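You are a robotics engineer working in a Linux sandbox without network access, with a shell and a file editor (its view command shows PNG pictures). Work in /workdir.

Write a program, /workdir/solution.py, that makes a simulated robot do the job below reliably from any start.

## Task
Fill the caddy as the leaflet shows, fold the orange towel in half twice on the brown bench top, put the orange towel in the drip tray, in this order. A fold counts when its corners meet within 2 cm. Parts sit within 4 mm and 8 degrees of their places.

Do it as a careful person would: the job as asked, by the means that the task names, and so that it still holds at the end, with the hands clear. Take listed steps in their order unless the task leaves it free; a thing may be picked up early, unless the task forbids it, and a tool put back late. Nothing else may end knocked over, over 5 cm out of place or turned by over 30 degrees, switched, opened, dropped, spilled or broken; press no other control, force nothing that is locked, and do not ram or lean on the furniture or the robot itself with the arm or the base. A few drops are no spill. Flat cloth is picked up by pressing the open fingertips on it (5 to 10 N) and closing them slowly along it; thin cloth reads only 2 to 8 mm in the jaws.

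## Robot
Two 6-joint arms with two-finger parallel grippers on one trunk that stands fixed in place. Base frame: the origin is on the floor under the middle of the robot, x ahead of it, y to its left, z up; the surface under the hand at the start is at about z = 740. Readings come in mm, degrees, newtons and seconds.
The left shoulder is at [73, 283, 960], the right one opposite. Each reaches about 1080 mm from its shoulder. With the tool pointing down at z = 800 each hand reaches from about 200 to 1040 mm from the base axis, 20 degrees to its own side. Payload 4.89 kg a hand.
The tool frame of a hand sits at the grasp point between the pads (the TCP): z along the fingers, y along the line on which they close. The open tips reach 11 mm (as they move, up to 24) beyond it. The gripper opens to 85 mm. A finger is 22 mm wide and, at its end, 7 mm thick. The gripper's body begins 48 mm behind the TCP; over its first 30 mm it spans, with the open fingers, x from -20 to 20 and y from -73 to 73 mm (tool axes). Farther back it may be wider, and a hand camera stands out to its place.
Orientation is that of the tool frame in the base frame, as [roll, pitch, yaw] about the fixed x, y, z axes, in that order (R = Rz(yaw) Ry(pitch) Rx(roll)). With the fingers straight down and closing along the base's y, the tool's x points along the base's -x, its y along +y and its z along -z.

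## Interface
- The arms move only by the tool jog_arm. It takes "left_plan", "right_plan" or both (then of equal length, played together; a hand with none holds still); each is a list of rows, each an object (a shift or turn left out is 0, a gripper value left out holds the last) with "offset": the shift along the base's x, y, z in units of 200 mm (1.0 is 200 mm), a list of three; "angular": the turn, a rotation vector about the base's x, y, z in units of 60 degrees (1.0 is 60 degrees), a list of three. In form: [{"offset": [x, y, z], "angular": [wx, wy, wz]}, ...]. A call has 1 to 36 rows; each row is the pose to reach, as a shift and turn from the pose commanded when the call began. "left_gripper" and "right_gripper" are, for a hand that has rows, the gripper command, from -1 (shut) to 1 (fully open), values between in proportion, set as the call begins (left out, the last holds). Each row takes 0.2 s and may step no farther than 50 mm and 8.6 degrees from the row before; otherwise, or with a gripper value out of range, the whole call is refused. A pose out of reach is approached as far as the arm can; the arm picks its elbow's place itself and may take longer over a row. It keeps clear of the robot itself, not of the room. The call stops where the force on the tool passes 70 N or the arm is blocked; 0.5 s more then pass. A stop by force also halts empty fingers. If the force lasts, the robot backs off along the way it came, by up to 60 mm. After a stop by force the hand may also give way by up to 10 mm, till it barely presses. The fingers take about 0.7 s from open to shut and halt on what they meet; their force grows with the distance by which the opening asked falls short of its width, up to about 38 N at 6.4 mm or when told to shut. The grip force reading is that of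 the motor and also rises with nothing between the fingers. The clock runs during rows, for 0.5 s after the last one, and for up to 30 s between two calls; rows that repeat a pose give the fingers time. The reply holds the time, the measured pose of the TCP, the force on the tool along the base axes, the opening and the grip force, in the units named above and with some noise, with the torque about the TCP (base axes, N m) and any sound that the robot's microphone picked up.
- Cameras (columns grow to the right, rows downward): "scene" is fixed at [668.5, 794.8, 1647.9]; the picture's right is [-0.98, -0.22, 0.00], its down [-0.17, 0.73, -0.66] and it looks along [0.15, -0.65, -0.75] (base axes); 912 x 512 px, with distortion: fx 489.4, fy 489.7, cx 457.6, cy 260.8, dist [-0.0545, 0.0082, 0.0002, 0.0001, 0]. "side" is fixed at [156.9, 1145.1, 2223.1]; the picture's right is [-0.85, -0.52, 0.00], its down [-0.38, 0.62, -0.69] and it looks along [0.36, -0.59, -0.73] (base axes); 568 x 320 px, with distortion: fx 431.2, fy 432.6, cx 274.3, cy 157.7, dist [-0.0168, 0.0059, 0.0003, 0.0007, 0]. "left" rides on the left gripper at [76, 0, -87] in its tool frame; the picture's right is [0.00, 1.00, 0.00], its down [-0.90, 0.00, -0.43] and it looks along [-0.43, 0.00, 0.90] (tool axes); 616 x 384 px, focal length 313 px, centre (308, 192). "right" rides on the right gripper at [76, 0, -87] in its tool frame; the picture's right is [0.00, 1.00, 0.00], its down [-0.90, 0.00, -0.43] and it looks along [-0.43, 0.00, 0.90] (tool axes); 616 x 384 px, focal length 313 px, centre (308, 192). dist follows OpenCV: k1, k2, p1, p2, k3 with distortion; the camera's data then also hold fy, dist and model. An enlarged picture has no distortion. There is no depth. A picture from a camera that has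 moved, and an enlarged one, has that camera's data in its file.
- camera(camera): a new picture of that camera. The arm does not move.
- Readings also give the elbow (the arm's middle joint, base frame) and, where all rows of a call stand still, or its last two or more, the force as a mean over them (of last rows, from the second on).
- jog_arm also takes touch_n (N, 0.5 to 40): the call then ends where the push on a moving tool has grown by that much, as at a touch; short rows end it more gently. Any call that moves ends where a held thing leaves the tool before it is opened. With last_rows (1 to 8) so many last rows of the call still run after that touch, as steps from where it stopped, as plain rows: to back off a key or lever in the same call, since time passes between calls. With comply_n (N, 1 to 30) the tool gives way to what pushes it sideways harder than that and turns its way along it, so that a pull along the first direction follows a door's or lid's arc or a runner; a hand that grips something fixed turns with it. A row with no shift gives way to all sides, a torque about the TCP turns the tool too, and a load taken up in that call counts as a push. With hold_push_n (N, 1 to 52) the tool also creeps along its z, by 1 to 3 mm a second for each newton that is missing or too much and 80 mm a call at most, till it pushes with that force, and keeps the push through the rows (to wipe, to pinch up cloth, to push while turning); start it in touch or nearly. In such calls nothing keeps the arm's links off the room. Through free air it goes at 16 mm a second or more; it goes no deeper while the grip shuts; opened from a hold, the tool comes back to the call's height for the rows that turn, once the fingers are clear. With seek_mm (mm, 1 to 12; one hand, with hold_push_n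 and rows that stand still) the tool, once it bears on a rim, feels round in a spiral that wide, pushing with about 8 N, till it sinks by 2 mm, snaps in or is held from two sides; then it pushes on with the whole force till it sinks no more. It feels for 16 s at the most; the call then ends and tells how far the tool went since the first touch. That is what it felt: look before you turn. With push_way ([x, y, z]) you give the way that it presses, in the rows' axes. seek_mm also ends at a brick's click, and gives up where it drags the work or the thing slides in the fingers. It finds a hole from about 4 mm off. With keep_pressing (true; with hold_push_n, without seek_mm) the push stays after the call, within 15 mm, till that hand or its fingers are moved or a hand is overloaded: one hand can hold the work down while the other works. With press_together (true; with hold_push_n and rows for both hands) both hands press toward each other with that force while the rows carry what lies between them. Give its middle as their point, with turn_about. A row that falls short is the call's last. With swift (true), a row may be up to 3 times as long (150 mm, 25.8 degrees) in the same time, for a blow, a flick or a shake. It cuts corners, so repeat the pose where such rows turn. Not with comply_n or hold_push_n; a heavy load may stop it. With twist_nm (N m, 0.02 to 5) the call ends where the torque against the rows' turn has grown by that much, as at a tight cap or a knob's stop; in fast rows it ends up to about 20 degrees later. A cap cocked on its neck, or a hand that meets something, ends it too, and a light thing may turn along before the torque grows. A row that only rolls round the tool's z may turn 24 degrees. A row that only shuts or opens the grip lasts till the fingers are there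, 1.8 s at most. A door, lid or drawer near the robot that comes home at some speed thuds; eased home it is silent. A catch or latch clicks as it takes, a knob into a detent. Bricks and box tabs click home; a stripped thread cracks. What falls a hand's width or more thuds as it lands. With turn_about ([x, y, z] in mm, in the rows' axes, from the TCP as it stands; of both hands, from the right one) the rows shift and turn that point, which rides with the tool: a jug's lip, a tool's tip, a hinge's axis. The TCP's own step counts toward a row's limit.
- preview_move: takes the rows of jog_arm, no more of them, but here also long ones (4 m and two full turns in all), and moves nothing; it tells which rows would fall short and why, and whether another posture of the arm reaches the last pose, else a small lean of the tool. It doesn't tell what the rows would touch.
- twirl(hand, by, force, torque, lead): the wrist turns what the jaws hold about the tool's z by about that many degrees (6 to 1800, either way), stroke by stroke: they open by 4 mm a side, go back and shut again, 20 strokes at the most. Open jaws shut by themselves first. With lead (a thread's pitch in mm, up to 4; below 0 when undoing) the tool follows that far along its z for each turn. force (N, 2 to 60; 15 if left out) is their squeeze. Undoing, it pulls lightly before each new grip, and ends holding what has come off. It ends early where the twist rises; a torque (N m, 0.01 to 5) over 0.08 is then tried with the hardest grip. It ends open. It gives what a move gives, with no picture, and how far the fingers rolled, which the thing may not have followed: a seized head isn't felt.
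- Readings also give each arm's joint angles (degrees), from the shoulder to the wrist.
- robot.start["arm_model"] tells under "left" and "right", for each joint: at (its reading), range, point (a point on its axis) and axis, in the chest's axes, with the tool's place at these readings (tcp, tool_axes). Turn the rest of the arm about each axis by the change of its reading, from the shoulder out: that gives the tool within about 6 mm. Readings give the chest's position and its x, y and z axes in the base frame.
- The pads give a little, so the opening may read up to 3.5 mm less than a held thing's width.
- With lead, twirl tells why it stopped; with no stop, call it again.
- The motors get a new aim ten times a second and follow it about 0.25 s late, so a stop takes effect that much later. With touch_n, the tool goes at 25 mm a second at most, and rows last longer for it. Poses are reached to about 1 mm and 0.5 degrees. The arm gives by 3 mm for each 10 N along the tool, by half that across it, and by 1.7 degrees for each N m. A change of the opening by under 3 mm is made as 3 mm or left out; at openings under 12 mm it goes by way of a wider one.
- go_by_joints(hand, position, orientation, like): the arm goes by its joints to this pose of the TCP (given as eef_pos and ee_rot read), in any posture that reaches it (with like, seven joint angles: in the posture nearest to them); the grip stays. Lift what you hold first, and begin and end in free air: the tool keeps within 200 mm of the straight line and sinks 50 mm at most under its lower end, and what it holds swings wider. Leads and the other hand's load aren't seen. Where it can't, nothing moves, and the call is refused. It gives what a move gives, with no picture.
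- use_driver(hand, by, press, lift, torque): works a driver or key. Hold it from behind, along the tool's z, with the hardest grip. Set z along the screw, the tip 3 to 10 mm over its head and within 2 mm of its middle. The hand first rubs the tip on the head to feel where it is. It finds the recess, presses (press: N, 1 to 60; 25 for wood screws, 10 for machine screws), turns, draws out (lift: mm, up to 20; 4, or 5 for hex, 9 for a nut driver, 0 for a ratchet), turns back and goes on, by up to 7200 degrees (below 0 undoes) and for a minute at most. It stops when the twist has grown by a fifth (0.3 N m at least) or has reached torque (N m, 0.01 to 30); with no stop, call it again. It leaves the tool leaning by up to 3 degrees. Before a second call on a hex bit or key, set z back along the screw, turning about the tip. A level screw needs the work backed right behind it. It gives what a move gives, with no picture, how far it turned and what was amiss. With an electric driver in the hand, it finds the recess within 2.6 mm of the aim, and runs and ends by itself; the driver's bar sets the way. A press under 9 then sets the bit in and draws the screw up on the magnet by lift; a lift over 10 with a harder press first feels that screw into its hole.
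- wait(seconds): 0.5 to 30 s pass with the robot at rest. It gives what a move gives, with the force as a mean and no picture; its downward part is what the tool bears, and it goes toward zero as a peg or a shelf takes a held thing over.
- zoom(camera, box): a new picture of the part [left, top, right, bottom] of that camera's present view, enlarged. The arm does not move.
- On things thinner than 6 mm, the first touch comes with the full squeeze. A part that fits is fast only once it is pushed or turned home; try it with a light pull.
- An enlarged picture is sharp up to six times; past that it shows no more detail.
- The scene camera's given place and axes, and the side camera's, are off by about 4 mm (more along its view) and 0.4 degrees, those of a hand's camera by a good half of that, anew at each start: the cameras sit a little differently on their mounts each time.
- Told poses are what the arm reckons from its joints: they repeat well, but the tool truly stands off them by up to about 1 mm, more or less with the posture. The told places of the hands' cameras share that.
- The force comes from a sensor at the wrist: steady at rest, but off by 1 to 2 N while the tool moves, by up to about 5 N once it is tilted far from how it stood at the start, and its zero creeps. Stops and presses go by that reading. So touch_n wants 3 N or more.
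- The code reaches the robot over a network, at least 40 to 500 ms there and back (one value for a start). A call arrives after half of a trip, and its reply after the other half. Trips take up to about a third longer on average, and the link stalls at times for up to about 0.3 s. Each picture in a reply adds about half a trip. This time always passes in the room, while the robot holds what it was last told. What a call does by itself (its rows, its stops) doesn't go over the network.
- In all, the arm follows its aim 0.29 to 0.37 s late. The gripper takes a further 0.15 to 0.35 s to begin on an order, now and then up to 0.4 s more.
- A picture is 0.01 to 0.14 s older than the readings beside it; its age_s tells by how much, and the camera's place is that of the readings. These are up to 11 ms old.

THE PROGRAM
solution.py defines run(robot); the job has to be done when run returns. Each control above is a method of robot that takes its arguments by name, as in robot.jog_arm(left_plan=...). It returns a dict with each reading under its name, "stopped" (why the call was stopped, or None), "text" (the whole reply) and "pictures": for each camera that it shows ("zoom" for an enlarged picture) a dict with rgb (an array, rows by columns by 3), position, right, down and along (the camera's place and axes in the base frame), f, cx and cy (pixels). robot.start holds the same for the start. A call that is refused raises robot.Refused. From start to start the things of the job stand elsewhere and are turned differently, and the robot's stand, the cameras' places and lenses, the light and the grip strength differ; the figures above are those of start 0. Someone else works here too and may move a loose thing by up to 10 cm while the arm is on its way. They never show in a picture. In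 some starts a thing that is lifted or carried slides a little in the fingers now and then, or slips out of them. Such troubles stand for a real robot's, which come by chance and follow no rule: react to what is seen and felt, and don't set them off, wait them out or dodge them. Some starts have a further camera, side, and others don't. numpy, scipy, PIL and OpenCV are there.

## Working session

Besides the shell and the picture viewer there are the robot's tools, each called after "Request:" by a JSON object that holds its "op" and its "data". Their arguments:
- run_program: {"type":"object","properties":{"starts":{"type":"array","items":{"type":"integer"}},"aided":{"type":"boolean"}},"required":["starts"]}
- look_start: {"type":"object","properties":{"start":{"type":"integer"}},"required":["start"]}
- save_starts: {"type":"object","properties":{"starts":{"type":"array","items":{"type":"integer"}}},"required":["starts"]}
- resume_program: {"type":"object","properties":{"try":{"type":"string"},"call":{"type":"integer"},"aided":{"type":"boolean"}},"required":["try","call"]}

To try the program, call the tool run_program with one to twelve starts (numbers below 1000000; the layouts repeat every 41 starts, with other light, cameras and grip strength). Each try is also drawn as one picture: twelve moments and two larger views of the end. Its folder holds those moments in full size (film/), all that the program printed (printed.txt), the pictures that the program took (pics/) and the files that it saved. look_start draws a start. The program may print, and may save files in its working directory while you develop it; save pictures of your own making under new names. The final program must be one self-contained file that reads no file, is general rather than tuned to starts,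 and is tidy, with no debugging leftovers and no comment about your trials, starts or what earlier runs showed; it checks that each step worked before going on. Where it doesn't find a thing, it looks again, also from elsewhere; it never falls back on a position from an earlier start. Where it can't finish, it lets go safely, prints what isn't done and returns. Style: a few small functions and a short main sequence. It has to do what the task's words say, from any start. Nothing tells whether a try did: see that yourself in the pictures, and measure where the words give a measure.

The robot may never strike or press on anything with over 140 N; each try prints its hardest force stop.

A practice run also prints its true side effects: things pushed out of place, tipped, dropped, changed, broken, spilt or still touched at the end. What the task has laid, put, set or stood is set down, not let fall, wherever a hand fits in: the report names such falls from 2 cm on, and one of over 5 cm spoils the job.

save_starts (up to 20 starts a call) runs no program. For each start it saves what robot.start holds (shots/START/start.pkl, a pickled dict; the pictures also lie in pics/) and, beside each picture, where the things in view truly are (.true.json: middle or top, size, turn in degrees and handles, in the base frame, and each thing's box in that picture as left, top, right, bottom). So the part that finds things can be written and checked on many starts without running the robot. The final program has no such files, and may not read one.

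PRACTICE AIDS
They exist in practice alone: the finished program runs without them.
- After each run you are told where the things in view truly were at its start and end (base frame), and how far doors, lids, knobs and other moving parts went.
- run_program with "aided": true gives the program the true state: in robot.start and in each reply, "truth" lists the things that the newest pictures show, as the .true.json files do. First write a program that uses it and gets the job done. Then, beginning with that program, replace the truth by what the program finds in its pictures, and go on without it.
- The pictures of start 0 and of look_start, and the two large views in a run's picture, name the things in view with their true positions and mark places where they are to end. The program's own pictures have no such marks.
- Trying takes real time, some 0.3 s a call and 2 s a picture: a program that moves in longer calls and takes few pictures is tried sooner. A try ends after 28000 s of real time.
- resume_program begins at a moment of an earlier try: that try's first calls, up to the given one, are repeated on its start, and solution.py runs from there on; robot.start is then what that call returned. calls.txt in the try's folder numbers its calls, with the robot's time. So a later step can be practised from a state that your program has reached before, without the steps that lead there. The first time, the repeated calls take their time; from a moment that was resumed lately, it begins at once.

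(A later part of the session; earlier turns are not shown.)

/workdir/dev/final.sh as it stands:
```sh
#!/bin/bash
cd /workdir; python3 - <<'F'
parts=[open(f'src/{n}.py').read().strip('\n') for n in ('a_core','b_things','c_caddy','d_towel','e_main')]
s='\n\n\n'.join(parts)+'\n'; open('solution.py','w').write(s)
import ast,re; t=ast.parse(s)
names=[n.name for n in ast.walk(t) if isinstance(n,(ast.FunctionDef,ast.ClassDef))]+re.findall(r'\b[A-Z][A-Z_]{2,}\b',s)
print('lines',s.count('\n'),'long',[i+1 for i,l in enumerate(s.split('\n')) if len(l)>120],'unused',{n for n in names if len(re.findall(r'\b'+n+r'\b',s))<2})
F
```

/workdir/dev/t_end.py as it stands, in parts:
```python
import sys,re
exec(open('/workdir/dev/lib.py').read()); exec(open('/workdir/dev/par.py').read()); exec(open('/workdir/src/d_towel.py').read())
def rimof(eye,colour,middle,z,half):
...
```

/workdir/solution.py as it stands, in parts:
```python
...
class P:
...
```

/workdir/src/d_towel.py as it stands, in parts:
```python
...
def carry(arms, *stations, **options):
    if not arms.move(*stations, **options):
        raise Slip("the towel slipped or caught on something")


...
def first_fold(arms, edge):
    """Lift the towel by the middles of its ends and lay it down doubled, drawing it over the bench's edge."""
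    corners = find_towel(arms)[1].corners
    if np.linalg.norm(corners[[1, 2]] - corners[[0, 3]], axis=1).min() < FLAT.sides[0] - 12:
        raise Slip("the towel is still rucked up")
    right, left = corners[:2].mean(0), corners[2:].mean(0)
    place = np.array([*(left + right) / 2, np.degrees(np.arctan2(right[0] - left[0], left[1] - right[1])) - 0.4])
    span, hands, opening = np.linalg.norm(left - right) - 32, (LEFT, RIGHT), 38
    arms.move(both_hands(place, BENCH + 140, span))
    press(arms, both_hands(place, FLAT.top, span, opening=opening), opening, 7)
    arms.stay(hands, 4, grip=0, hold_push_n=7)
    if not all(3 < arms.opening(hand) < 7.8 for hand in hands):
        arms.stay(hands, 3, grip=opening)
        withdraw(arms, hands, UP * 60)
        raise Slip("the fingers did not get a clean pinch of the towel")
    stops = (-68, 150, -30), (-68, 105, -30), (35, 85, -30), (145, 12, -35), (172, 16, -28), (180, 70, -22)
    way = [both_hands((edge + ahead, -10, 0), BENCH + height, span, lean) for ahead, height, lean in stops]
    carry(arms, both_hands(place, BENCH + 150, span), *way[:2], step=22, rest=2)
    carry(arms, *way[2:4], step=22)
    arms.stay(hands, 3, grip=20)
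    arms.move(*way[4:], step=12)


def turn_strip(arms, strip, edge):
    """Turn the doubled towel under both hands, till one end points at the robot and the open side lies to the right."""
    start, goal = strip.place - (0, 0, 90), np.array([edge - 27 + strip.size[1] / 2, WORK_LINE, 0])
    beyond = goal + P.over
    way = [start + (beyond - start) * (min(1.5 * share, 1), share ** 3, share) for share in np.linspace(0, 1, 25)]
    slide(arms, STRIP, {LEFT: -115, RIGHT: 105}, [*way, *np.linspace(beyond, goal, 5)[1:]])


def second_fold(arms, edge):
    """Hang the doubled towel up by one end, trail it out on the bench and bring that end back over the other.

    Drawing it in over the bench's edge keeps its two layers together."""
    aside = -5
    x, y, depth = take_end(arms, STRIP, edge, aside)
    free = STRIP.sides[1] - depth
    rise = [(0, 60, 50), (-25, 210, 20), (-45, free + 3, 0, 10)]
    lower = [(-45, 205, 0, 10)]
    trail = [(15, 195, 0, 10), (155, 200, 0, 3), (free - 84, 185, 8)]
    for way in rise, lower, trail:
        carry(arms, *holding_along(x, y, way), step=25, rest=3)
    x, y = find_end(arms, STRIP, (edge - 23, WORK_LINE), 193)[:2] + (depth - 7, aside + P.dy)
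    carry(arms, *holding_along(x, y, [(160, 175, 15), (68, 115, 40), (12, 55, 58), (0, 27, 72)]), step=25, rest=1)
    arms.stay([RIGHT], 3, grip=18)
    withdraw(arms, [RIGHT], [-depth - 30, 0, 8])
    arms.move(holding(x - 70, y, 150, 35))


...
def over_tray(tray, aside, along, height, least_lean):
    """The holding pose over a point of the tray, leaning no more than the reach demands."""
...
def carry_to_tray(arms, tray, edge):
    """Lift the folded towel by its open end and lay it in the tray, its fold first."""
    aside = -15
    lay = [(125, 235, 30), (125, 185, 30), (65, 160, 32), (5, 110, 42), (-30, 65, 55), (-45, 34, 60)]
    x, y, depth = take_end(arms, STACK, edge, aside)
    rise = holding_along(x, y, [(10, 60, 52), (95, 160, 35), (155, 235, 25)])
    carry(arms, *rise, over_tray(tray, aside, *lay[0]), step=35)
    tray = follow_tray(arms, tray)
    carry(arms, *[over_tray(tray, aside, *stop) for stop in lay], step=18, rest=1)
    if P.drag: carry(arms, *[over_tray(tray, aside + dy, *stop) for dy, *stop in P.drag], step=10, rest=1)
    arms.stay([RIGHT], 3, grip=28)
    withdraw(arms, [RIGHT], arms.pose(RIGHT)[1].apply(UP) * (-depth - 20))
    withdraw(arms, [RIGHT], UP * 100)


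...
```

Request:
{"op": "run_program", "data": {"starts": [178,179,180,181,182,183,184,185,186,187,188,189], "aided": true}}

```text
start 178: the program ran to its end; ended at 223 s after 106 calls; force stops 0; side effects: none; picture: runs/118_start178/film.png
truly, at the start (base frame, mm): mains filter middle [890.0, 215.0, 767.0], turned -82.0 degrees; grease tub middle [844.0, 528.0, 759.0], turned -60.0 degrees; blanking cap middle [839.0, 258.0, 750.0], turned -81.0 degrees; door catch middle [953.0, 302.0, 754.0], turned -105.0 degrees; sealed bearing middle [858.0, 339.0, 747.0], turned -76.0 degrees; thermostat middle [952.0, 507.0, 755.0], turned -103.0 degrees; tape reel middle [953.0, 375.0, 748.0], turned -84.0 degrees; motor brush middle [866.0, 419.0, 754.0], turned -95.0 degrees; orange towel middle [805.0, -15.0, 744.0], its own corners [[671.0, -225.0, 743.0], [944.0, -225.0, 743.0], [953.0, 192.0, 743.0], [657.0, 194.0, 744.0]], 99% lying open; brown bench top top [960.0, 0.0, 740.0], turned -90.0 degrees; drip top [767.0, -427.0, 744.0], turned -96.0 degrees; drip tray middle [767.0, -427.0, 752.0], turned -96.0 degrees; spares caddy middle [710.0, 370.0, 748.0], turned -90.0 degrees
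truly, at the end (base frame, mm): mains filter middle [890.0, 215.0, 767.0], turned -82.0 degrees; grease tub middle [844.0, 528.0, 759.0], turned -60.0 degrees; blanking cap middle [839.0, 258.0, 750.0], turned -81.0 degrees; door catch middle [953.0, 302.0, 754.0], turned -105.0 degrees; sealed bearing middle [858.0, 339.0, 747.0], turned -76.0 degrees; thermostat middle [952.0, 507.0, 755.0], turned -103.0 degrees; tape reel middle [953.0, 375.0, 748.0], turned -84.0 degrees; motor brush middle [866.0, 419.0, 754.0], turned -95.0 degrees; orange towel middle [780.0, -435.0, 755.0], its own corners [[676.0, -492.0, 747.0], [670.0, -491.0, 753.0], [670.0, -488.0, 759.0], [681.0, -495.0, 766.0]], 26% lying open; brown bench top top [960.0, 0.0, 740.0], turned -90.0 degrees; drip top [767.0, -427.0, 744.0], turned -96.0 degrees; drip tray middle [767.0, -427.0, 752.0], turned -96.0 degrees; spares caddy middle [710.0, 370.0, 748.0], turned -90.0 degrees
The caddy is filled and the folded towel lies in the tray.

start 179: the program ran to its end; ended at 244 s after 95 calls; force stops 0; side effects: none; picture: runs/118_start179/film.png
truly, at the start (base frame, mm): mains filter middle [941.0, 231.0, 767.0], turned -53.0 degrees; grease tub middle [838.0, 500.0, 759.0], turned -89.0 degrees; blanking cap middle [883.0, 237.0, 750.0], turned -111.0 degrees; door catch middle [966.0, 304.0, 754.0], turned -93.0 degrees; sealed bearing middle [848.0, 343.0, 747.0], turned -90.0 degrees; thermostat middle [905.0, 526.0, 755.0], turned -102.0 degrees; tape reel middle [938.0, 416.0, 748.0], turned -87.0 degrees; motor brush middle [900.0, 328.0, 754.0], turned -79.0 degrees; orange towel middle [805.0, -15.0, 744.0], its own corners [[671.0, -225.0, 743.0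], [944.0, -225.0, 743.0], [953.0, 192.0, 743.0], [657.0, 194.0, 744.0]], 99% lying open; brown bench top top [960.0, 0.0, 740.0], turned -90.0 degrees; drip top [814.0, -416.0, 744.0], turned -88.0 degrees; spares caddy middle [710.0, 370.0, 748.0], turned -90.0 degrees
truly, at the end (base frame, mm): mains filter middle [941.0, 231.0, 767.0], turned -53.0 degrees; grease tub middle [838.0, 500.0, 759.0], turned -89.0 degrees; blanking cap middle [883.0, 237.0, 750.0], turned -111.0 degrees; door catch middle [966.0, 304.0, 754.0], turned -93.0 degrees; sealed bearing middle [848.0, 343.0, 747.0], turned -90.0 degrees; thermostat middle [905.0, 526.0, 755.0], turned -102.0 degrees; tape reel middle [938.0, 416.0, 748.0], turned -87.0 degrees; motor brush middle [900.0, 328.0, 754.0], turned -79.0 degrees; orange towel middle [823.0, -423.0, 755.0], its own corners [[729.0, -497.0, 747.0], [727.0, -500.0, 753.0], [726.0, -497.0, 759.0], [740.0, -502.0, 766.0]], 26% lying open; brown bench top top [960.0, 0.0, 740.0], turned -90.0 degrees; drip top [814.0, -416.0, 744.0], turned -88.0 degrees; drip tray middle [814.0, -416.0, 752.0], turned -88.0 degrees; spares caddy middle [710.0, 370.0, 748.0], turned -90.0 degrees
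The caddy is filled and the folded towel lies in the tray.

start 180: the program ran to its end; ended at 224 s after 95 calls; force stops 0; side effects: none; picture: runs/118_start180/film.png
truly, at the start (base frame, mm): mains filter middle [899.0, 216.0, 767.0], turned -72.0 degrees; grease tub middle [847.0, 492.0, 759.0], turned -71.0 degrees; blanking cap middle [876.0, 280.0, 750.0], turned -80.0 degrees; door catch middle [1008.0, 267.0, 754.0], turned -76.0 degrees; sealed bearing middle [852.0, 347.0, 747.0], turned -70.0 degrees; thermostat middle [1008.0, 364.0, 755.0], turned -81.0 degrees; tape reel middle [916.0, 422.0, 748.0], turned -90.0 degrees; motor brush middle [952.0, 325.0, 754.0], turned -100.0 degrees; orange towel middle [805.0, -15.0, 744.0], its own corners [[671.0, -225.0, 743.0], [944.0, -225.0, 743.0], [953.0, 192.0, 743.0], [657.0, 194.0, 744.0]], 99% lying open; brown bench top top [960.0, 0.0, 740.0], turned -90.0 degrees; drip top [824.0, -403.0, 744.0], turned -107.0 degrees; spares caddy middle [710.0, 370.0, 748.0], turned -90.0 degrees
truly, at the end (base frame, mm): mains filter middle [899.0, 216.0, 767.0], turned -72.0 degrees; grease tub middle [847.0, 492.0, 759.0], turned -71.0 degrees; blanking cap middle [876.0, 280.0, 750.0], turned -80.0 degrees; door catch middle [1008.0, 267.0, 754.0], turned -76.0 degrees; sealed bearing middle [852.0, 347.0, 747.0], turned -70.0 degrees; thermostat middle [1008.0, 364.0, 755.0], turned -81.0 degrees; tape reel middle [916.0, 422.0, 748.0], turned -90.0 degrees; motor brush middle [952.0, 325.0, 754.0], turned -100.0 degrees; orange towel middle [835.0, -414.0, 755.0], its own corners [[722.0, -450.0, 747.0], [717.0, -450.0, 753.0], [717.0, -446.0, 759.0], [726.0, -454.0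, 766.0]], 26% lying open; brown bench top top [960.0, 0.0, 740.0], turned -90.0 degrees; drip top [824.0, -403.0, 744.0], turned -107.0 degrees; drip tray middle [824.0, -403.0, 752.0], turned -107.0 degrees; spares caddy middle [710.0, 370.0, 748.0], turned -90.0 degrees
The caddy is filled and the folded towel lies in the tray.

start 181: the program ran to its end; ended at 245 s after 101 calls; force stops 0; side effects: none; picture: runs/118_start181/film.png
truly, at the start (base frame, mm): mains filter middle [932.0, 265.0, 767.0], turned -84.0 degrees; grease tub middle [851.0, 493.0, 759.0], turned -88.0 degrees; blanking cap middle [912.0, 220.0, 750.0], turned -85.0 degrees; door catch middle [933.0, 329.0, 754.0], turned -82.0 degrees; sealed bearing middle [864.0, 337.0, 747.0], turned -74.0 degrees; thermostat middle [935.0, 511.0, 755.0], turned -74.0 degrees; tape reel middle [966.0, 438.0, 748.0], turned -88.0 degrees; motor brush middle [851.0, 422.0, 754.0], turned -77.0 degrees; orange towel middle [805.0, -15.0, 744.0], its own corners [[671.0, -225.0, 743.0], [944.0, -225.0, 743.0], [953.0, 192.0, 743.0], [657.0, 194.0, 744.0]], 99% lying open; brown bench top top [960.0, 0.0, 740.0], turned -90.0 degrees; drip top [878.0, -381.0, 744.0], turned -102.0 degrees; spares caddy middle [710.0, 370.0, 748.0], turned -90.0 degrees
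truly, at the end (base frame, mm): mains filter middle [932.0, 265.0, 767.0], turned -84.0 degrees; grease tub middle [851.0, 493.0, 759.0], turned -88.0 degrees; blanking cap middle [912.0, 220.0, 750.0], turned -85.0 degrees; door catch middle [933.0, 329.0, 754.0], turned -82.0 degrees; sealed bearing middle [864.0, 337.0, 747.0], turned -74.0 degrees; thermostat middle [935.0, 511.0, 755.0], turned -74.0 degrees; tape reel middle [966.0, 438.0, 748.0], turned -88.0 degrees; motor brush middle [851.0, 422.0, 754.0], turned -77.0 degrees; orange towel middle [883.0, -398.0, 756.0], its own corners [[778.0, -455.0, 747.0], [768.0, -444.0, 751.0], [767.0, -446.0, 759.0], [774.0, -435.0, 765.0]], 27% lying open; brown bench top top [960.0, 0.0, 740.0], turned -90.0 degrees; drip top [878.0, -381.0, 744.0], turned -102.0 degrees; spares caddy middle [710.0, 370.0, 748.0], turned -90.0 degrees; drip tray middle [878.0, -381.0, 752.0], turned -102.0 degrees
The caddy is filled and the folded towel lies in the tray.

start 182: the program ran to its end; ended at 242 s after 95 calls; force stops 0; side effects: none; picture: runs/118_start182/film.png
truly, at the start (base frame, mm): mains filter middle [909.0, 273.0, 767.0], turned -85.0 degrees; grease tub middle [831.0, 536.0, 759.0], turned -78.0 degrees; blanking cap middle [838.0, 269.0, 750.0], turned -85.0 degrees; door catch middle [948.0, 334.0, 754.0], turned -80.0 degrees; sealed bearing middle [860.0, 351.0, 747.0], turned -78.0 degrees; thermostat middle [935.0, 534.0, 755.0], turned -96.0 degrees; tape reel middle [922.0, 461.0, 748.0], turned -75.0 degrees; motor brush middle [821.0, 430.0, 754.0], turned -106.0 degrees; orange towel middle [805.0, -15.0, 744.0], its own corners [[671.0, -225.0, 743.0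], [944.0, -225.0, 743.0], [953.0, 192.0, 743.0], [657.0, 194.0, 744.0]], 99% lying open; brown bench top top [960.0, 0.0, 740.0], turned -90.0 degrees; drip top [883.0, -408.0, 744.0], turned -120.0 degrees; spares caddy middle [710.0, 370.0, 748.0], turned -90.0 degrees
truly, at the end (base frame, mm): mains filter middle [909.0, 273.0, 767.0], turned -85.0 degrees; grease tub middle [831.0, 536.0, 759.0], turned -78.0 degrees; blanking cap middle [838.0, 269.0, 750.0], turned -85.0 degrees; door catch middle [948.0, 334.0, 754.0], turned -80.0 degrees; sealed bearing middle [860.0, 351.0, 747.0], turned -78.0 degrees; thermostat middle [935.0, 534.0, 755.0], turned -96.0 degrees; tape reel middle [922.0, 461.0, 748.0], turned -75.0 degrees; motor brush middle [821.0, 430.0, 754.0], turned -106.0 degrees; orange towel middle [890.0, -415.0, 756.0], its own corners [[771.0, -432.0, 747.0], [770.0, -417.0, 752.0], [768.0, -420.0, 758.0], [770.0, -427.0, 765.0]], 27% lying open; brown bench top top [960.0, 0.0, 740.0], turned -90.0 degrees; drip top [883.0, -408.0, 744.0], turned -120.0 degrees; spares caddy middle [710.0, 370.0, 748.0], turned -90.0 degrees; drip tray middle [883.0, -408.0, 752.0], turned -120.0 degrees
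The caddy is filled and the folded towel lies in the tray.

start 183: the program ran to its end; ended at 200 s after 95 calls; force stops 0; side effects: none; picture: runs/118_start183/film.png
truly, at the start (base frame, mm): mains filter middle [904.0, 271.0, 767.0], turned -67.0 degrees; grease tub middle [849.0, 491.0, 759.0], turned -65.0 degrees; blanking cap middle [952.0, 268.0, 750.0], turned -100.0 degrees; door catch middle [922.0, 333.0, 754.0], turned -74.0 degrees; sealed bearing middle [850.0, 346.0, 747.0], turned -96.0 degrees; thermostat middle [943.0, 485.0, 755.0], turned -90.0 degrees; tape reel middle [939.0, 405.0, 748.0], turned -87.0 degrees; motor brush middle [839.0, 418.0, 754.0], turned -83.0 degrees; orange towel middle [805.0, -15.0, 744.0], its own corners [[671.0, -225.0, 743.0], [944.0, -225.0, 743.0], [953.0, 192.0, 743.0], [657.0, 194.0, 744.0]], 99% lying open; brown bench top top [960.0, 0.0, 740.0], turned -90.0 degrees; drip top [808.0, -418.0, 744.0], turned -73.0 degrees; spares caddy middle [710.0, 370.0, 748.0], turned -90.0 degrees; drip tray middle [808.0, -418.0, 752.0], turned -73.0 degrees
truly, at the end (base frame, mm): mains filter middle [904.0, 271.0, 767.0], turned -67.0 degrees; grease tub middle [849.0, 491.0, 759.0], turned -65.0 degrees; blanking cap middle [952.0, 268.0, 750.0], turned -100.0 degrees; door catch middle [922.0, 333.0, 754.0], turned -74.0 degrees; sealed bearing middle [850.0, 346.0, 747.0], turned -96.0 degrees; thermostat middle [943.0, 485.0, 755.0], turned -90.0 degrees; tape reel middle [939.0, 405.0, 748.0], turned -87.0 degrees; motor brush middle [839.0, 418.0, 754.0], turned -83.0 degrees; orange towel middle [825.0, -424.0, 756.0], its own corners [[748.0, -514.0, 747.0],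 [744.0, -518.0, 753.0], [744.0, -515.0, 759.0], [755.0, -516.0, 765.0]], 26% lying open; brown bench top top [960.0, 0.0, 740.0], turned -90.0 degrees; drip top [808.0, -418.0, 744.0], turned -73.0 degrees; drip tray middle [808.0, -418.0, 752.0], turned -73.0 degrees; spares caddy middle [710.0, 370.0, 748.0], turned -90.0 degrees
The caddy is filled and the folded towel lies in the tray.

start 184: the program ran to its end; ended at 215 s after 108 calls; force stops 0; side effects: none; picture: runs/118_start184/film.png
truly, at the start (base frame, mm): mains filter middle [875.0, 219.0, 767.0], turned -44.0 degrees; grease tub middle [846.0, 518.0, 759.0], turned -74.0 degrees; blanking cap middle [885.0, 269.0, 750.0], turned -81.0 degrees; door catch middle [941.0, 274.0, 754.0], turned -72.0 degrees; sealed bearing middle [846.0, 332.0, 747.0], turned -87.0 degrees; thermostat middle [936.0, 503.0, 755.0], turned -74.0 degrees; tape reel middle [920.0, 413.0, 748.0], turned -90.0 degrees; motor brush middle [816.0, 400.0, 754.0], turned -90.0 degrees; orange towel middle [805.0, -15.0, 744.0], its own corners [[671.0, -225.0, 743.0], [944.0, -225.0, 743.0], [953.0, 192.0, 743.0], [657.0, 194.0, 744.0]], 99% lying open; brown bench top top [960.0, 0.0, 740.0], turned -90.0 degrees; drip top [838.0, -379.0, 744.0], turned -91.0 degrees; spares caddy middle [710.0, 370.0, 748.0], turned -90.0 degrees
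truly, at the end (base frame, mm): mains filter middle [875.0, 219.0, 767.0], turned -44.0 degrees; grease tub middle [846.0, 518.0, 759.0], turned -74.0 degrees; blanking cap middle [885.0, 269.0, 750.0], turned -81.0 degrees; door catch middle [941.0, 274.0, 754.0], turned -72.0 degrees; sealed bearing middle [846.0, 332.0, 747.0], turned -87.0 degrees; thermostat middle [936.0, 503.0, 755.0], turned -74.0 degrees; tape reel middle [920.0, 413.0, 748.0], turned -90.0 degrees; motor brush middle [816.0, 400.0, 754.0], turned -90.0 degrees; orange towel middle [847.0, -382.0, 756.0], its own corners [[747.0, -446.0, 747.0], [743.0, -445.0, 753.0], [742.0, -445.0, 759.0], [753.0, -452.0, 765.0]], 26% lying open; brown bench top top [960.0, 0.0, 740.0], turned -90.0 degrees; drip top [838.0, -379.0, 744.0], turned -91.0 degrees; drip tray middle [838.0, -379.0, 752.0], turned -91.0 degrees; spares caddy middle [710.0, 370.0, 748.0], turned -90.0 degrees
The caddy is filled and the folded towel lies in the tray.

start 185: the program ran to its end; ended at 229 s after 101 calls; force stops 0; side effects: none; picture: runs/118_start185/film.png
truly, at the start (base frame, mm): mains filter middle [919.0, 216.0, 767.0], turned -102.0 degrees; grease tub middle [863.0, 539.0, 759.0], turned -61.0 degrees; blanking cap middle [871.0, 221.0, 750.0], turned -71.0 degrees; door catch middle [978.0, 343.0, 754.0], turned -52.0 degrees; sealed bearing middle [834.0, 335.0, 747.0], turned -101.0 degrees; thermostat middle [1020.0, 512.0, 755.0], turned -104.0 degrees; tape reel middle [967.0, 425.0, 748.0], turned -90.0 degrees; motor brush middle [862.0, 428.0, 754.0], turned -62.0 degrees; orange towel middle [805.0, -15.0, 744.0], its own corners [[671.0, -225.0, 743.0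], [944.0, -225.0, 743.0], [953.0, 192.0, 743.0], [657.0, 194.0, 744.0]], 99% lying open; brown bench top top [960.0, 0.0, 740.0], turned -90.0 degrees; drip top [847.0, -397.0, 744.0], turned -98.0 degrees; spares caddy middle [710.0, 370.0, 748.0], turned -90.0 degrees; drip tray middle [847.0, -397.0, 752.0], turned -98.0 degrees
truly, at the end (base frame, mm): mains filter middle [919.0, 216.0, 767.0], turned -102.0 degrees; grease tub middle [863.0, 539.0, 759.0], turned -61.0 degrees; blanking cap middle [871.0, 221.0, 750.0], turned -71.0 degrees; door catch middle [978.0, 343.0, 754.0], turned -52.0 degrees; sealed bearing middle [834.0, 335.0, 747.0], turned -101.0 degrees; thermostat middle [1020.0, 512.0, 755.0], turned -104.0 degrees; tape reel middle [967.0, 425.0, 748.0], turned -90.0 degrees; motor brush middle [862.0, 428.0, 754.0], turned -62.0 degrees; orange towel middle [859.0, -407.0, 757.0], its own corners [[753.0, -461.0, 747.0], [747.0, -456.0, 752.0], [747.0, -455.0, 759.0], [756.0, -462.0, 765.0]], 26% lying open; brown bench top top [960.0, 0.0, 740.0], turned -90.0 degrees; drip top [847.0, -397.0, 744.0], turned -98.0 degrees; drip tray middle [847.0, -397.0, 752.0], turned -98.0 degrees; spares caddy middle [710.0, 370.0, 748.0], turned -90.0 degrees
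The caddy is filled and the folded towel lies in the tray.

start 186: the program ran to its end; ended at 232 s after 110 calls; force stops 0; side effects: none; picture: runs/118_start186/film.png
truly, at the start (base frame, mm): mains filter middle [979.0, 143.0, 767.0], turned -90.0 degrees; grease tub middle [839.0, 520.0, 759.0], turned -53.0 degrees; blanking cap middle [962.0, 228.0, 750.0], turned -89.0 degrees; door catch middle [958.0, 291.0, 754.0], turned -56.0 degrees; sealed bearing middle [870.0, 342.0, 747.0], turned -74.0 degrees; thermostat middle [966.0, 537.0, 755.0], turned -93.0 degrees; tape reel middle [927.0, 458.0, 748.0], turned -58.0 degrees; motor brush middle [947.0, 369.0, 754.0], turned -66.0 degrees; orange towel middle [805.0, -15.0, 744.0], its own corners [[671.0, -225.0, 743.0], [944.0, -225.0, 743.0], [953.0, 192.0, 743.0], [657.0, 194.0, 744.0]], 99% lying open; brown bench top top [960.0, 0.0, 740.0], turned -90.0 degrees; drip top [788.0, -433.0, 744.0], turned -107.0 degrees; spares caddy middle [710.0, 370.0, 748.0], turned -90.0 degrees
truly, at the end (base frame, mm): mains filter middle [979.0, 143.0, 767.0], turned -90.0 degrees; grease tub middle [839.0, 520.0, 759.0], turned -53.0 degrees; blanking cap middle [962.0, 228.0, 750.0], turned -89.0 degrees; door catch middle [958.0, 291.0, 754.0], turned -56.0 degrees; sealed bearing middle [870.0, 342.0, 747.0], turned -74.0 degrees; thermostat middle [966.0, 537.0, 755.0], turned -93.0 degrees; tape reel middle [927.0, 458.0, 748.0], turned -58.0 degrees; motor brush middle [947.0, 369.0, 754.0], turned -66.0 degrees; orange towel middle [800.0, -443.0, 756.0], its own corners [[692.0, -486.0, 747.0], [682.0, -472.0, 751.0], [682.0, -473.0, 758.0], [684.0, -477.0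, 764.0]], 27% lying open; brown bench top top [960.0, 0.0, 740.0], turned -90.0 degrees; drip top [788.0, -433.0, 744.0], turned -107.0 degrees; drip tray middle [788.0, -433.0, 752.0], turned -107.0 degrees; spares caddy middle [710.0, 370.0, 748.0], turned -90.0 degrees
The caddy is filled and the folded towel lies in the tray.

start 187: the program ran to its end; ended at 219 s after 107 calls; force stops 0; side effects: none; picture: runs/118_start187/film.png
truly, at the start (base frame, mm): mains filter middle [917.0, 239.0, 767.0], turned -43.0 degrees; grease tub middle [860.0, 520.0, 759.0], turned -83.0 degrees; blanking cap middle [850.0, 223.0, 750.0], turned -42.0 degrees; door catch middle [958.0, 332.0, 754.0], turned -74.0 degrees; sealed bearing middle [862.0, 358.0, 747.0], turned -90.0 degrees; thermostat middle [1009.0, 515.0, 755.0], turned -85.0 degrees; tape reel middle [965.0, 408.0, 748.0], turned -77.0 degrees; motor brush middle [824.0, 428.0, 754.0], turned -96.0 degrees; orange towel middle [805.0, -15.0, 744.0], its own corners [[671.0, -225.0, 743.0], [944.0, -225.0, 743.0], [953.0, 192.0, 743.0], [657.0, 194.0, 744.0]], 99% lying open; brown bench top top [960.0, 0.0, 740.0], turned -90.0 degrees; drip top [829.0, -430.0, 744.0], turned -104.0 degrees; spares caddy middle [710.0, 370.0, 748.0], turned -90.0 degrees; drip tray middle [829.0, -430.0, 752.0], turned -104.0 degrees
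truly, at the end (base frame, mm): mains filter middle [917.0, 239.0, 767.0], turned -43.0 degrees; grease tub middle [860.0, 520.0, 759.0], turned -83.0 degrees; blanking cap middle [850.0, 223.0, 750.0], turned -42.0 degrees; door catch middle [958.0, 332.0, 754.0], turned -74.0 degrees; sealed bearing middle [862.0, 358.0, 747.0], turned -90.0 degrees; thermostat middle [1009.0, 515.0, 755.0], turned -85.0 degrees; tape reel middle [965.0, 408.0, 748.0], turned -77.0 degrees; motor brush middle [824.0, 428.0, 754.0], turned -96.0 degrees; orange towel middle [841.0, -439.0, 756.0], its own corners [[729.0, -481.0, 747.0], [725.0, -479.0, 753.0], [724.0, -478.0, 759.0], [735.0, -485.0, 765.0]], 26% lying open; brown bench top top [960.0, 0.0, 740.0], turned -90.0 degrees; drip top [829.0, -430.0, 744.0], turned -104.0 degrees; drip tray middle [829.0, -430.0, 752.0], turned -104.0 degrees; spares caddy middle [710.0, 370.0, 748.0], turned -90.0 degrees
The caddy is filled and the folded towel lies in the tray.

start 188: the program ran to its end; ended at 206 s after 97 calls; force stops 0; side effects: none; picture: runs/118_start188/film.png
truly, at the start (base frame, mm): mains filter middle [961.0, 246.0, 767.0], turned -66.0 degrees; grease tub middle [862.0, 505.0, 759.0], turned -100.0 degrees; blanking cap middle [849.0, 258.0, 750.0], turned -113.0 degrees; door catch middle [911.0, 252.0, 754.0], turned -101.0 degrees; sealed bearing middle [838.0, 347.0, 747.0], turned -86.0 degrees; thermostat middle [940.0, 506.0, 755.0], turned -90.0 degrees; tape reel middle [927.0, 335.0, 748.0], turned -116.0 degrees; motor brush middle [831.0, 434.0, 754.0], turned -91.0 degrees; orange towel middle [805.0, -15.0, 744.0], its own corners [[671.0, -225.0,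 743.0], [944.0, -225.0, 743.0], [953.0, 192.0, 743.0], [657.0, 194.0, 744.0]], 99% lying open; brown bench top top [960.0, 0.0, 740.0], turned -90.0 degrees; drip top [869.0, -403.0, 744.0], turned -106.0 degrees; spares caddy middle [710.0, 370.0, 748.0], turned -90.0 degrees
truly, at the end (base frame, mm): mains filter middle [961.0, 246.0, 767.0], turned -66.0 degrees; grease tub middle [862.0, 505.0, 759.0], turned -100.0 degrees; blanking cap middle [849.0, 258.0, 750.0], turned -113.0 degrees; door catch middle [911.0, 252.0, 754.0], turned -101.0 degrees; sealed bearing middle [838.0, 347.0, 747.0], turned -86.0 degrees; thermostat middle [940.0, 506.0, 755.0], turned -90.0 degrees; tape reel middle [927.0, 335.0, 748.0], turned -116.0 degrees; motor brush middle [831.0, 434.0, 754.0], turned -91.0 degrees; orange towel middle [881.0, -410.0, 756.0], its own corners [[767.0, -452.0, 747.0], [766.0, -450.0, 753.0], [765.0, -446.0, 759.0], [772.0, -454.0, 766.0]], 26% lying open; brown bench top top [960.0, 0.0, 740.0], turned -90.0 degrees; drip top [869.0, -403.0, 744.0], turned -106.0 degrees; drip tray middle [869.0, -403.0, 752.0], turned -106.0 degrees; spares caddy middle [710.0, 370.0, 748.0], turned -90.0 degrees
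The caddy is filled and the folded towel lies in the tray.

start 189: the program ran to its end; ended at 198 s after 97 calls; force stops 0; side effects: none; picture: runs/118_start189/film.png
truly, at the start (base frame, mm): mains filter middle [900.0, 217.0, 767.0], turned -94.0 degrees; grease tub middle [830.0, 536.0, 759.0], turned -90.0 degrees; blanking cap middle [851.0, 272.0, 750.0], turned -86.0 degrees; door catch middle [928.0, 311.0, 754.0], turned -61.0 degrees; sealed bearing middle [857.0, 340.0, 747.0], turned -84.0 degrees; thermostat middle [934.0, 492.0, 755.0], turned -104.0 degrees; tape reel middle [918.0, 412.0, 748.0], turned -92.0 degrees; motor brush middle [843.0, 424.0, 754.0], turned -97.0 degrees; orange towel middle [805.0, -15.0, 744.0], its own corners [[671.0, -225.0, 743.0], [944.0, -225.0, 743.0], [953.0, 192.0, 743.0], [657.0, 194.0, 744.0]], 99% lying open; brown bench top top [960.0, 0.0, 740.0], turned -90.0 degrees; drip top [860.0, -409.0, 744.0], turned -116.0 degrees; spares caddy middle [710.0, 370.0, 748.0], turned -90.0 degrees
truly, at the end (base frame, mm): mains filter middle [900.0, 217.0, 767.0], turned -94.0 degrees; grease tub middle [830.0, 536.0, 759.0], turned -90.0 degrees; blanking cap middle [851.0, 272.0, 750.0], turned -86.0 degrees; door catch middle [928.0, 311.0, 754.0], turned -61.0 degrees; sealed bearing middle [857.0, 340.0, 747.0], turned -84.0 degrees; thermostat middle [934.0, 492.0, 755.0], turned -104.0 degrees; tape reel middle [918.0, 412.0, 748.0], turned -92.0 degrees; motor brush middle [843.0, 424.0, 754.0], turned -97.0 degrees; orange towel middle [867.0, -417.0, 755.0], its own corners [[749.0, -434.0, 747.0], [745.0, -432.0, 753.0], [745.0, -430.0, 759.0], [753.0, -440.0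, 765.0]], 26% lying open; brown bench top top [960.0, 0.0, 740.0], turned -90.0 degrees; drip top [859.0, -409.0, 744.0], turned -116.0 degrees; drip tray middle [859.0, -409.0, 752.0], turned -116.0 degrees; spares caddy middle [710.0, 370.0, 748.0], turned -90.0 degrees; leaflet middle [1088.0, 343.0, 873.0], turned -90.0 degrees
The caddy is filled and the folded towel lies in the tray.
```

```bash
cd /workdir && python3 dev/ts.py 118
```

```text
118_start178  g4.3/4.3 F1 -1,0 -2,-1 top763 e g5.2 | F2 -2,1 -11,7 -6,1 (13) e e e g9.3 | TR -6,0 -6,3 5,-2 (13) top775
118_start179  g4.3/4.1 F1 0,-1 -2,-3 top762 e g5.1 | F2 -1,-1 -8,4 0,-3 (11) e e g9.2 | TR -2,-3 -3,0 11,-5 (15) top771
118_start180  g4.0/4.0 F1 2,-3 -2,-2 top752 e g5.2 | F2 -1,1 -13,7 -6,1 (15) e e g8.8 | TR -5,-1 -6,2 5,-3 (12) top774
118_start181  g3.5/4.1 F1 -3,3 19,2 top765 e g5.1 | F2 -10,9 -16,9 -19,21 (28) e e g9.2 | TR -12,9 -13,6 -8,19 (20) top785
118_start182  g4.5/4.5 F1 0,0 -3,-2 top755 e g5.6 | F2 -8,11 -13,8 -12,4 (15) e e g9.4 | TR -8,12 -9,9 -3,4 (15) top779
118_start183  g4.4/4.4 F1 0,0 -2,-2 top761 e g5.3 | F2 -3,0 -9,6 -4,0 (11) e e g9.5 | TR -5,-3 -4,0 6,-4 (11) top774
118_start184  g4.4/4.0 F1 1,-3 -4,-2 top761 e g4.8 | F2 -1,1 -9,4 -4,-2 (10) e e e g9.2 | TR -4,1 -5,1 6,-6 (13) top772
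118_start185  g4.0/4.0 F1 -2,0 -4,-1 top764 e g5.2 | F2 -3,5 -9,9 -5,3 (13) e e g8.8 | TR -7,4 -7,5 3,-1 (11) top775
118_start186  g4.8/4.3 F1 -2,1 -1,1 top757 e g5.5 | F2 -10,9 -13,11 -14,7 (17) e e e g10.1 | TR -14,10 -13,9 -10,6 (17) top777
118_start187  g4.4/4.4 F1 1,-3 -4,-2 top762 e g5.2 | F2 -2,2 -12,6 -4,1 (13) e e g9.6 | TR -4,1 -6,2 7,-2 (13) top774
118_start188  g4.4/4.4 F1 2,-2 -3,-2 top761 e g5.2 | F2 -2,1 -10,8 -4,0 (13) e e g9.6 | TR -2,2 -4,5 5,-1 (11) top777
118_start189  g4.0/4.0 F1 1,-1 -3,-1 top761 e g5.2 | F2 -2,1 -9,5 -4,-1 (10) e e g9.2 | TR -4,0 -5,2 6,-4 (13) top773
```

```bash
cd /workdir && cat runs/118_start181/log.txt | cut -c1-220; ls runs/118_start181/pics; cat runs/118_start181/calls.txt | head -60 | cut -c1-150
```

```text
caddy [707 370 0.10]
calibrate True [-0.90 2.2 1.9 0.01 -0.11 -0.14]
@towel
   TRUE  [[671 -225 743] [944 -225 743] [953 192 743] [657 194 744]] top 769
edge 586
   TRUE  [[671 -225 743] [944 -225 743] [953 192 743] [657 194 744]] top 769
   TRUE  [[671 -225 743] [944 -225 743] [953 192 743] [657 194 744]] top 769
   TRUE  [[671 -225 743] [944 -225 743] [953 192 743] [657 194 744]] top 769
   TRUE  [[671 -225 743] [944 -225 743] [953 192 743] [657 194 744]] top 769
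towel FLAT [[670 -225] [944 -226] [953 195] [657 196]] [806 -29 0.00] [297 450] 0.90
@smooth
   TRUE  [[636 -223 743] [934 -227 743] [942 191 743] [643 194 744]] top 745
towel FLAT [[635 -224] [933 -227] [931 221] [643 196]] [790 0.87 -1.1] [303 461] 0.90
grip 3.5 4.1
@fold1
   TRUE  [[601 -222 749] [604 -225 743] [600 192 744] [619 194 750]] top 765
towel STRIP [[600 -222] [743 -233] [745 191] [601 195]] [669 -20 -0.17] [151 433] 0.92
@turned
   TRUE  [[974 -138 749] [977 -135 743] [566 -129 738] [564 -111 743]] top 762
towel STRIP [[569 -120] [975 -137] [982 15.9] [565 13.5]] [771 -55 -1.6] [420 156] 0.91
   TRUE  [[974 -138 749] [977 -135 743] [566 -129 738] [564 -111 743]] top 762
end [566 -56 -0.19]
grip 5.1
   TRUE  [[625 -149 743] [615 -140 749] [884 -123 937] [912 -112 943]] top 943
lower [610 -68 3.3]
@fold2
   TRUE  [[625 -149 743] [615 -140 749] [609 -140 755] [606 -128 760]] top 783 spread 28
towel STACK [[604 -133] [796 -136] [799 26] [610 14.5]] [700 -54 -1.5] [198 166] 0.90
   TRUE  [[625 -149 743] [615 -140 749] [609 -140 755] [606 -128 760]] top 783 spread 28
tray [872 -385 -12.4] [5.7 3.9 0.38]
   TRUE  [[625 -149 743] [615 -140 749] [609 -140 755] [606 -128 760]] top 783 spread 28
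towel STACK [[606 -132] [796 -136] [799 26] [611 14.6]] [701 -53 -1.6] [199 167] 0.88
   TRUE  [[625 -149 743] [615 -140 749] [609 -140 755] [606 -128 760]] top 783 spread 28
end [606 -56 0.00]
   TRUE  [[581 -152 743] [571 -143 748] [566 -143 755] [563 -131 760]] top 780 spread 28
end [564 -60 0.62]
grip 9.2
   TRUE  [[935 -474 969] [957 -484 982] [961 -489 991] [979 -480 1003]] top 1003 spread 44
  follow [880 -387 -12.4] [299 253] 0.97
followed [0.00 0.00 0.00]
@laid
   TRUE  [[778 -455 747] [768 -444 751] [767 -446 759] [774 -435 765]] top 785 spread 20
tray [873 -385 -12.3] [5.4 3.6 0.34] [[761 -453] [959 -491] [989 -350] [796 -312]] [875 -402 -11.7] [204 149] 0.93
000_left.json
000_left.png
000_right.json
000_right.png
000_scene.json
000_scene.png
000_side.json
000_side.png
002_left.json
002_left.png
005_left.json
005_left.png
007_left.json
007_left.png
010_left.json
010_left.png
012_left.json
012_left.png
018_zoom.json
018_zoom.png
020_zoom.json
020_zoom.png
023_zoom.json
023_zoom.png
025_zoom.json
025_zoom.png
028_zoom.json
028_zoom.png
040_zoom.json
040_zoom.png
057_zoom.json
057_zoom.png
071_zoom.json
071_zoom.png
074_zoom.json
074_zoom.png
085_zoom.json
085_zoom.png
094_zoom.json
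094_zoom.png
096_right.json
096_right.png
099_zoom.json
099_zoom.png
102_zoom.json
102_zoom.png
112_zoom.json
112_zoom.png
120_zoom.json
120_zoom.png
129_right.json
129_right.png
1 1.9 s jog_arm
2 2.3 s camera
3 5.2 s jog_arm
4 5.6 s camera
5 9.7 s jog_arm
6 10.1 s camera
7 14.2 s jog_arm
8 14.6 s camera
9 18.8 s jog_arm
10 19.2 s camera
11 23.1 s jog_arm
12 25.7 s jog_arm
13 29.6 s jog_arm
14 30.1 s zoom
15 31.8 s jog_arm
16 32.2 s zoom
17 34.8 s jog_arm
18 35.2 s zoom
19 38.3 s jog_arm
20 38.6 s zoom
21 41.6 s jog_arm
22 42.0 s zoom
23 46.3 s jog_arm
24 48.7 s jog_arm
25 50.3 s jog_arm
26 53.0 s jog_arm
27 55.7 s jog_arm
28 57.6 s jog_arm
29 61.7 s jog_arm
30 64.6 s jog_arm
31 65.0 s zoom
32 69.3 s jog_arm
33 71.7 s jog_arm
34 73.4 s jog_arm
35 76.1 s jog_arm
36 79.4 s jog_arm
37 85.2 s jog_arm
38 88.7 s jog_arm
39 90.8 s jog_arm
40 93.6 s jog_arm
41 97.9 s jog_arm
42 100.6 s jog_arm
43 101.0 s zoom
44 104.4 s jog_arm
45 105.9 s jog_arm
46 107.6 s jog_arm
47 110.3 s jog_arm
48 116.9 s jog_arm
49 119.0 s jog_arm
50 122.7 s jog_arm
51 124.0 s jog_arm
52 127.8 s jog_arm
53 128.2 s zoom
54 131.1 s jog_arm
55 131.5 s zoom
56 136.0 s jog_arm
57 138.5 s jog_arm
58 140.7 s jog_arm
59 146.4 s jog_arm
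60 149.9 s jog_arm
```

```bash
cd /workdir && python3 - <<'F'
p='src/d_towel.py'; s=open(p).read()
s=s.replace('''    """Turn the doubled towel under both hands, till one end points at the robot and the open side lies to the right."""
''','''    """Turn the doubled towel under both hands, till one end points at the robot and the open side lies to the right.

    The hands go a little beyond the goal and come back, which evens out the two layers."""
''')
s=s.replace("beyond = goal + P.over","beyond = goal + (20, -20, 0)")
s=s.replace("(depth - 7, aside + P.dy)","(depth - 7, aside - 4)")
s=s.replace("    if P.drag: carry(arms, *[over_tray(tray, aside + dy, *stop) for dy, *stop in P.drag], step=10, rest=1)\n","    carry(arms, over_tray(tray, aside, -64, 36, 60), step=10, rest=1)\n")
s=s.replace('''    """Lift the folded towel by its open end and lay it in the tray, its fold first."""''','''    """Lift the folded towel by its open end, lay it in the tray with its fold first and draw it straight."""''')
s=s.replace('''    """Lift the towel by the middles of its ends and lay it down doubled, drawing it over the bench's edge."""''','''    """Lift the towel by the middles of its ends and lay it down doubled, drawing it over the bench's edge.

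    The opened fingers leave outward over the fold, stroking the pinches flat."""''')
open(p,'w').write(s)
F
dev/final.sh; grep -n "P\.\|LOG" solution.py | head; cp solution.py final_v1.py; sed -n '/^def first_fold/,/^def second_fold/p' solution.py
```

```text
lines 984 long [] unused {'run', 'INTER_LINEAR', 'TM_SQDIFF', 'RETR_EXTERNAL', 'MORPH_CLOSE', 'CHAIN_APPROX_NONE'}
52:    """How far the fingertips stand beyond the TCP."""
898:    free = STRIP.sides[1] - depth
def first_fold(arms, edge):
    """Lift the towel by the middles of its ends and lay it down doubled, drawing it over the bench's edge.

    The opened fingers leave outward over the fold, stroking the pinches flat."""
    corners = find_towel(arms)[1].corners
    if np.linalg.norm(corners[[1, 2]] - corners[[0, 3]], axis=1).min() < FLAT.sides[0] - 12:
        raise Slip("the towel is still rucked up")
    right, left = corners[:2].mean(0), corners[2:].mean(0)
    place = np.array([*(left + right) / 2, np.degrees(np.arctan2(right[0] - left[0], left[1] - right[1])) - 0.4])
    span, hands, opening = np.linalg.norm(left - right) - 32, (LEFT, RIGHT), 38
    arms.move(both_hands(place, BENCH + 140, span))
    press(arms, both_hands(place, FLAT.top, span, opening=opening), opening, 7)
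    arms.stay(hands, 4, grip=0, hold_push_n=7)
    if not all(3 < arms.opening(hand) < 7.8 for hand in hands):
        arms.stay(hands, 3, grip=opening)
        withdraw(arms, hands, UP * 60)
        raise Slip("the fingers did not get a clean pinch of the towel")
    stops = (-68, 150, -30), (-68, 105, -30), (35, 85, -30), (145, 12, -35), (172, 16, -28), (180, 70, -22)
    way = [both_hands((edge + ahead, -10, 0), BENCH + height, span, lean) for ahead, height, lean in stops]
    carry(arms, both_hands(place, BENCH + 150, span), *way[:2], step=22, rest=2)
    carry(arms, *way[2:4], step=22)
    arms.stay(hands, 3, grip=20)
    arms.move(*way[4:], step=12)


def turn_strip(arms, strip, edge):
    """Turn the doubled towel under both hands, till one end points at the robot and the open side lies to the right.

    The hands go a little beyond the goal and come back, which evens out the two layers."""
    start, goal = strip.place - (0, 0, 90), np.array([edge - 27 + strip.size[1] / 2, WORK_LINE, 0])
    beyond = goal + (20, -20, 0)
    way = [start + (beyond - start) * (min(1.5 * share, 1), share ** 3, share) for share in np.linspace(0, 1, 25)]
    slide(arms, STRIP, {LEFT: -115, RIGHT: 105}, [*way, *np.linspace(beyond, goal, 5)[1:]])


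def second_fold(arms, edge):
```

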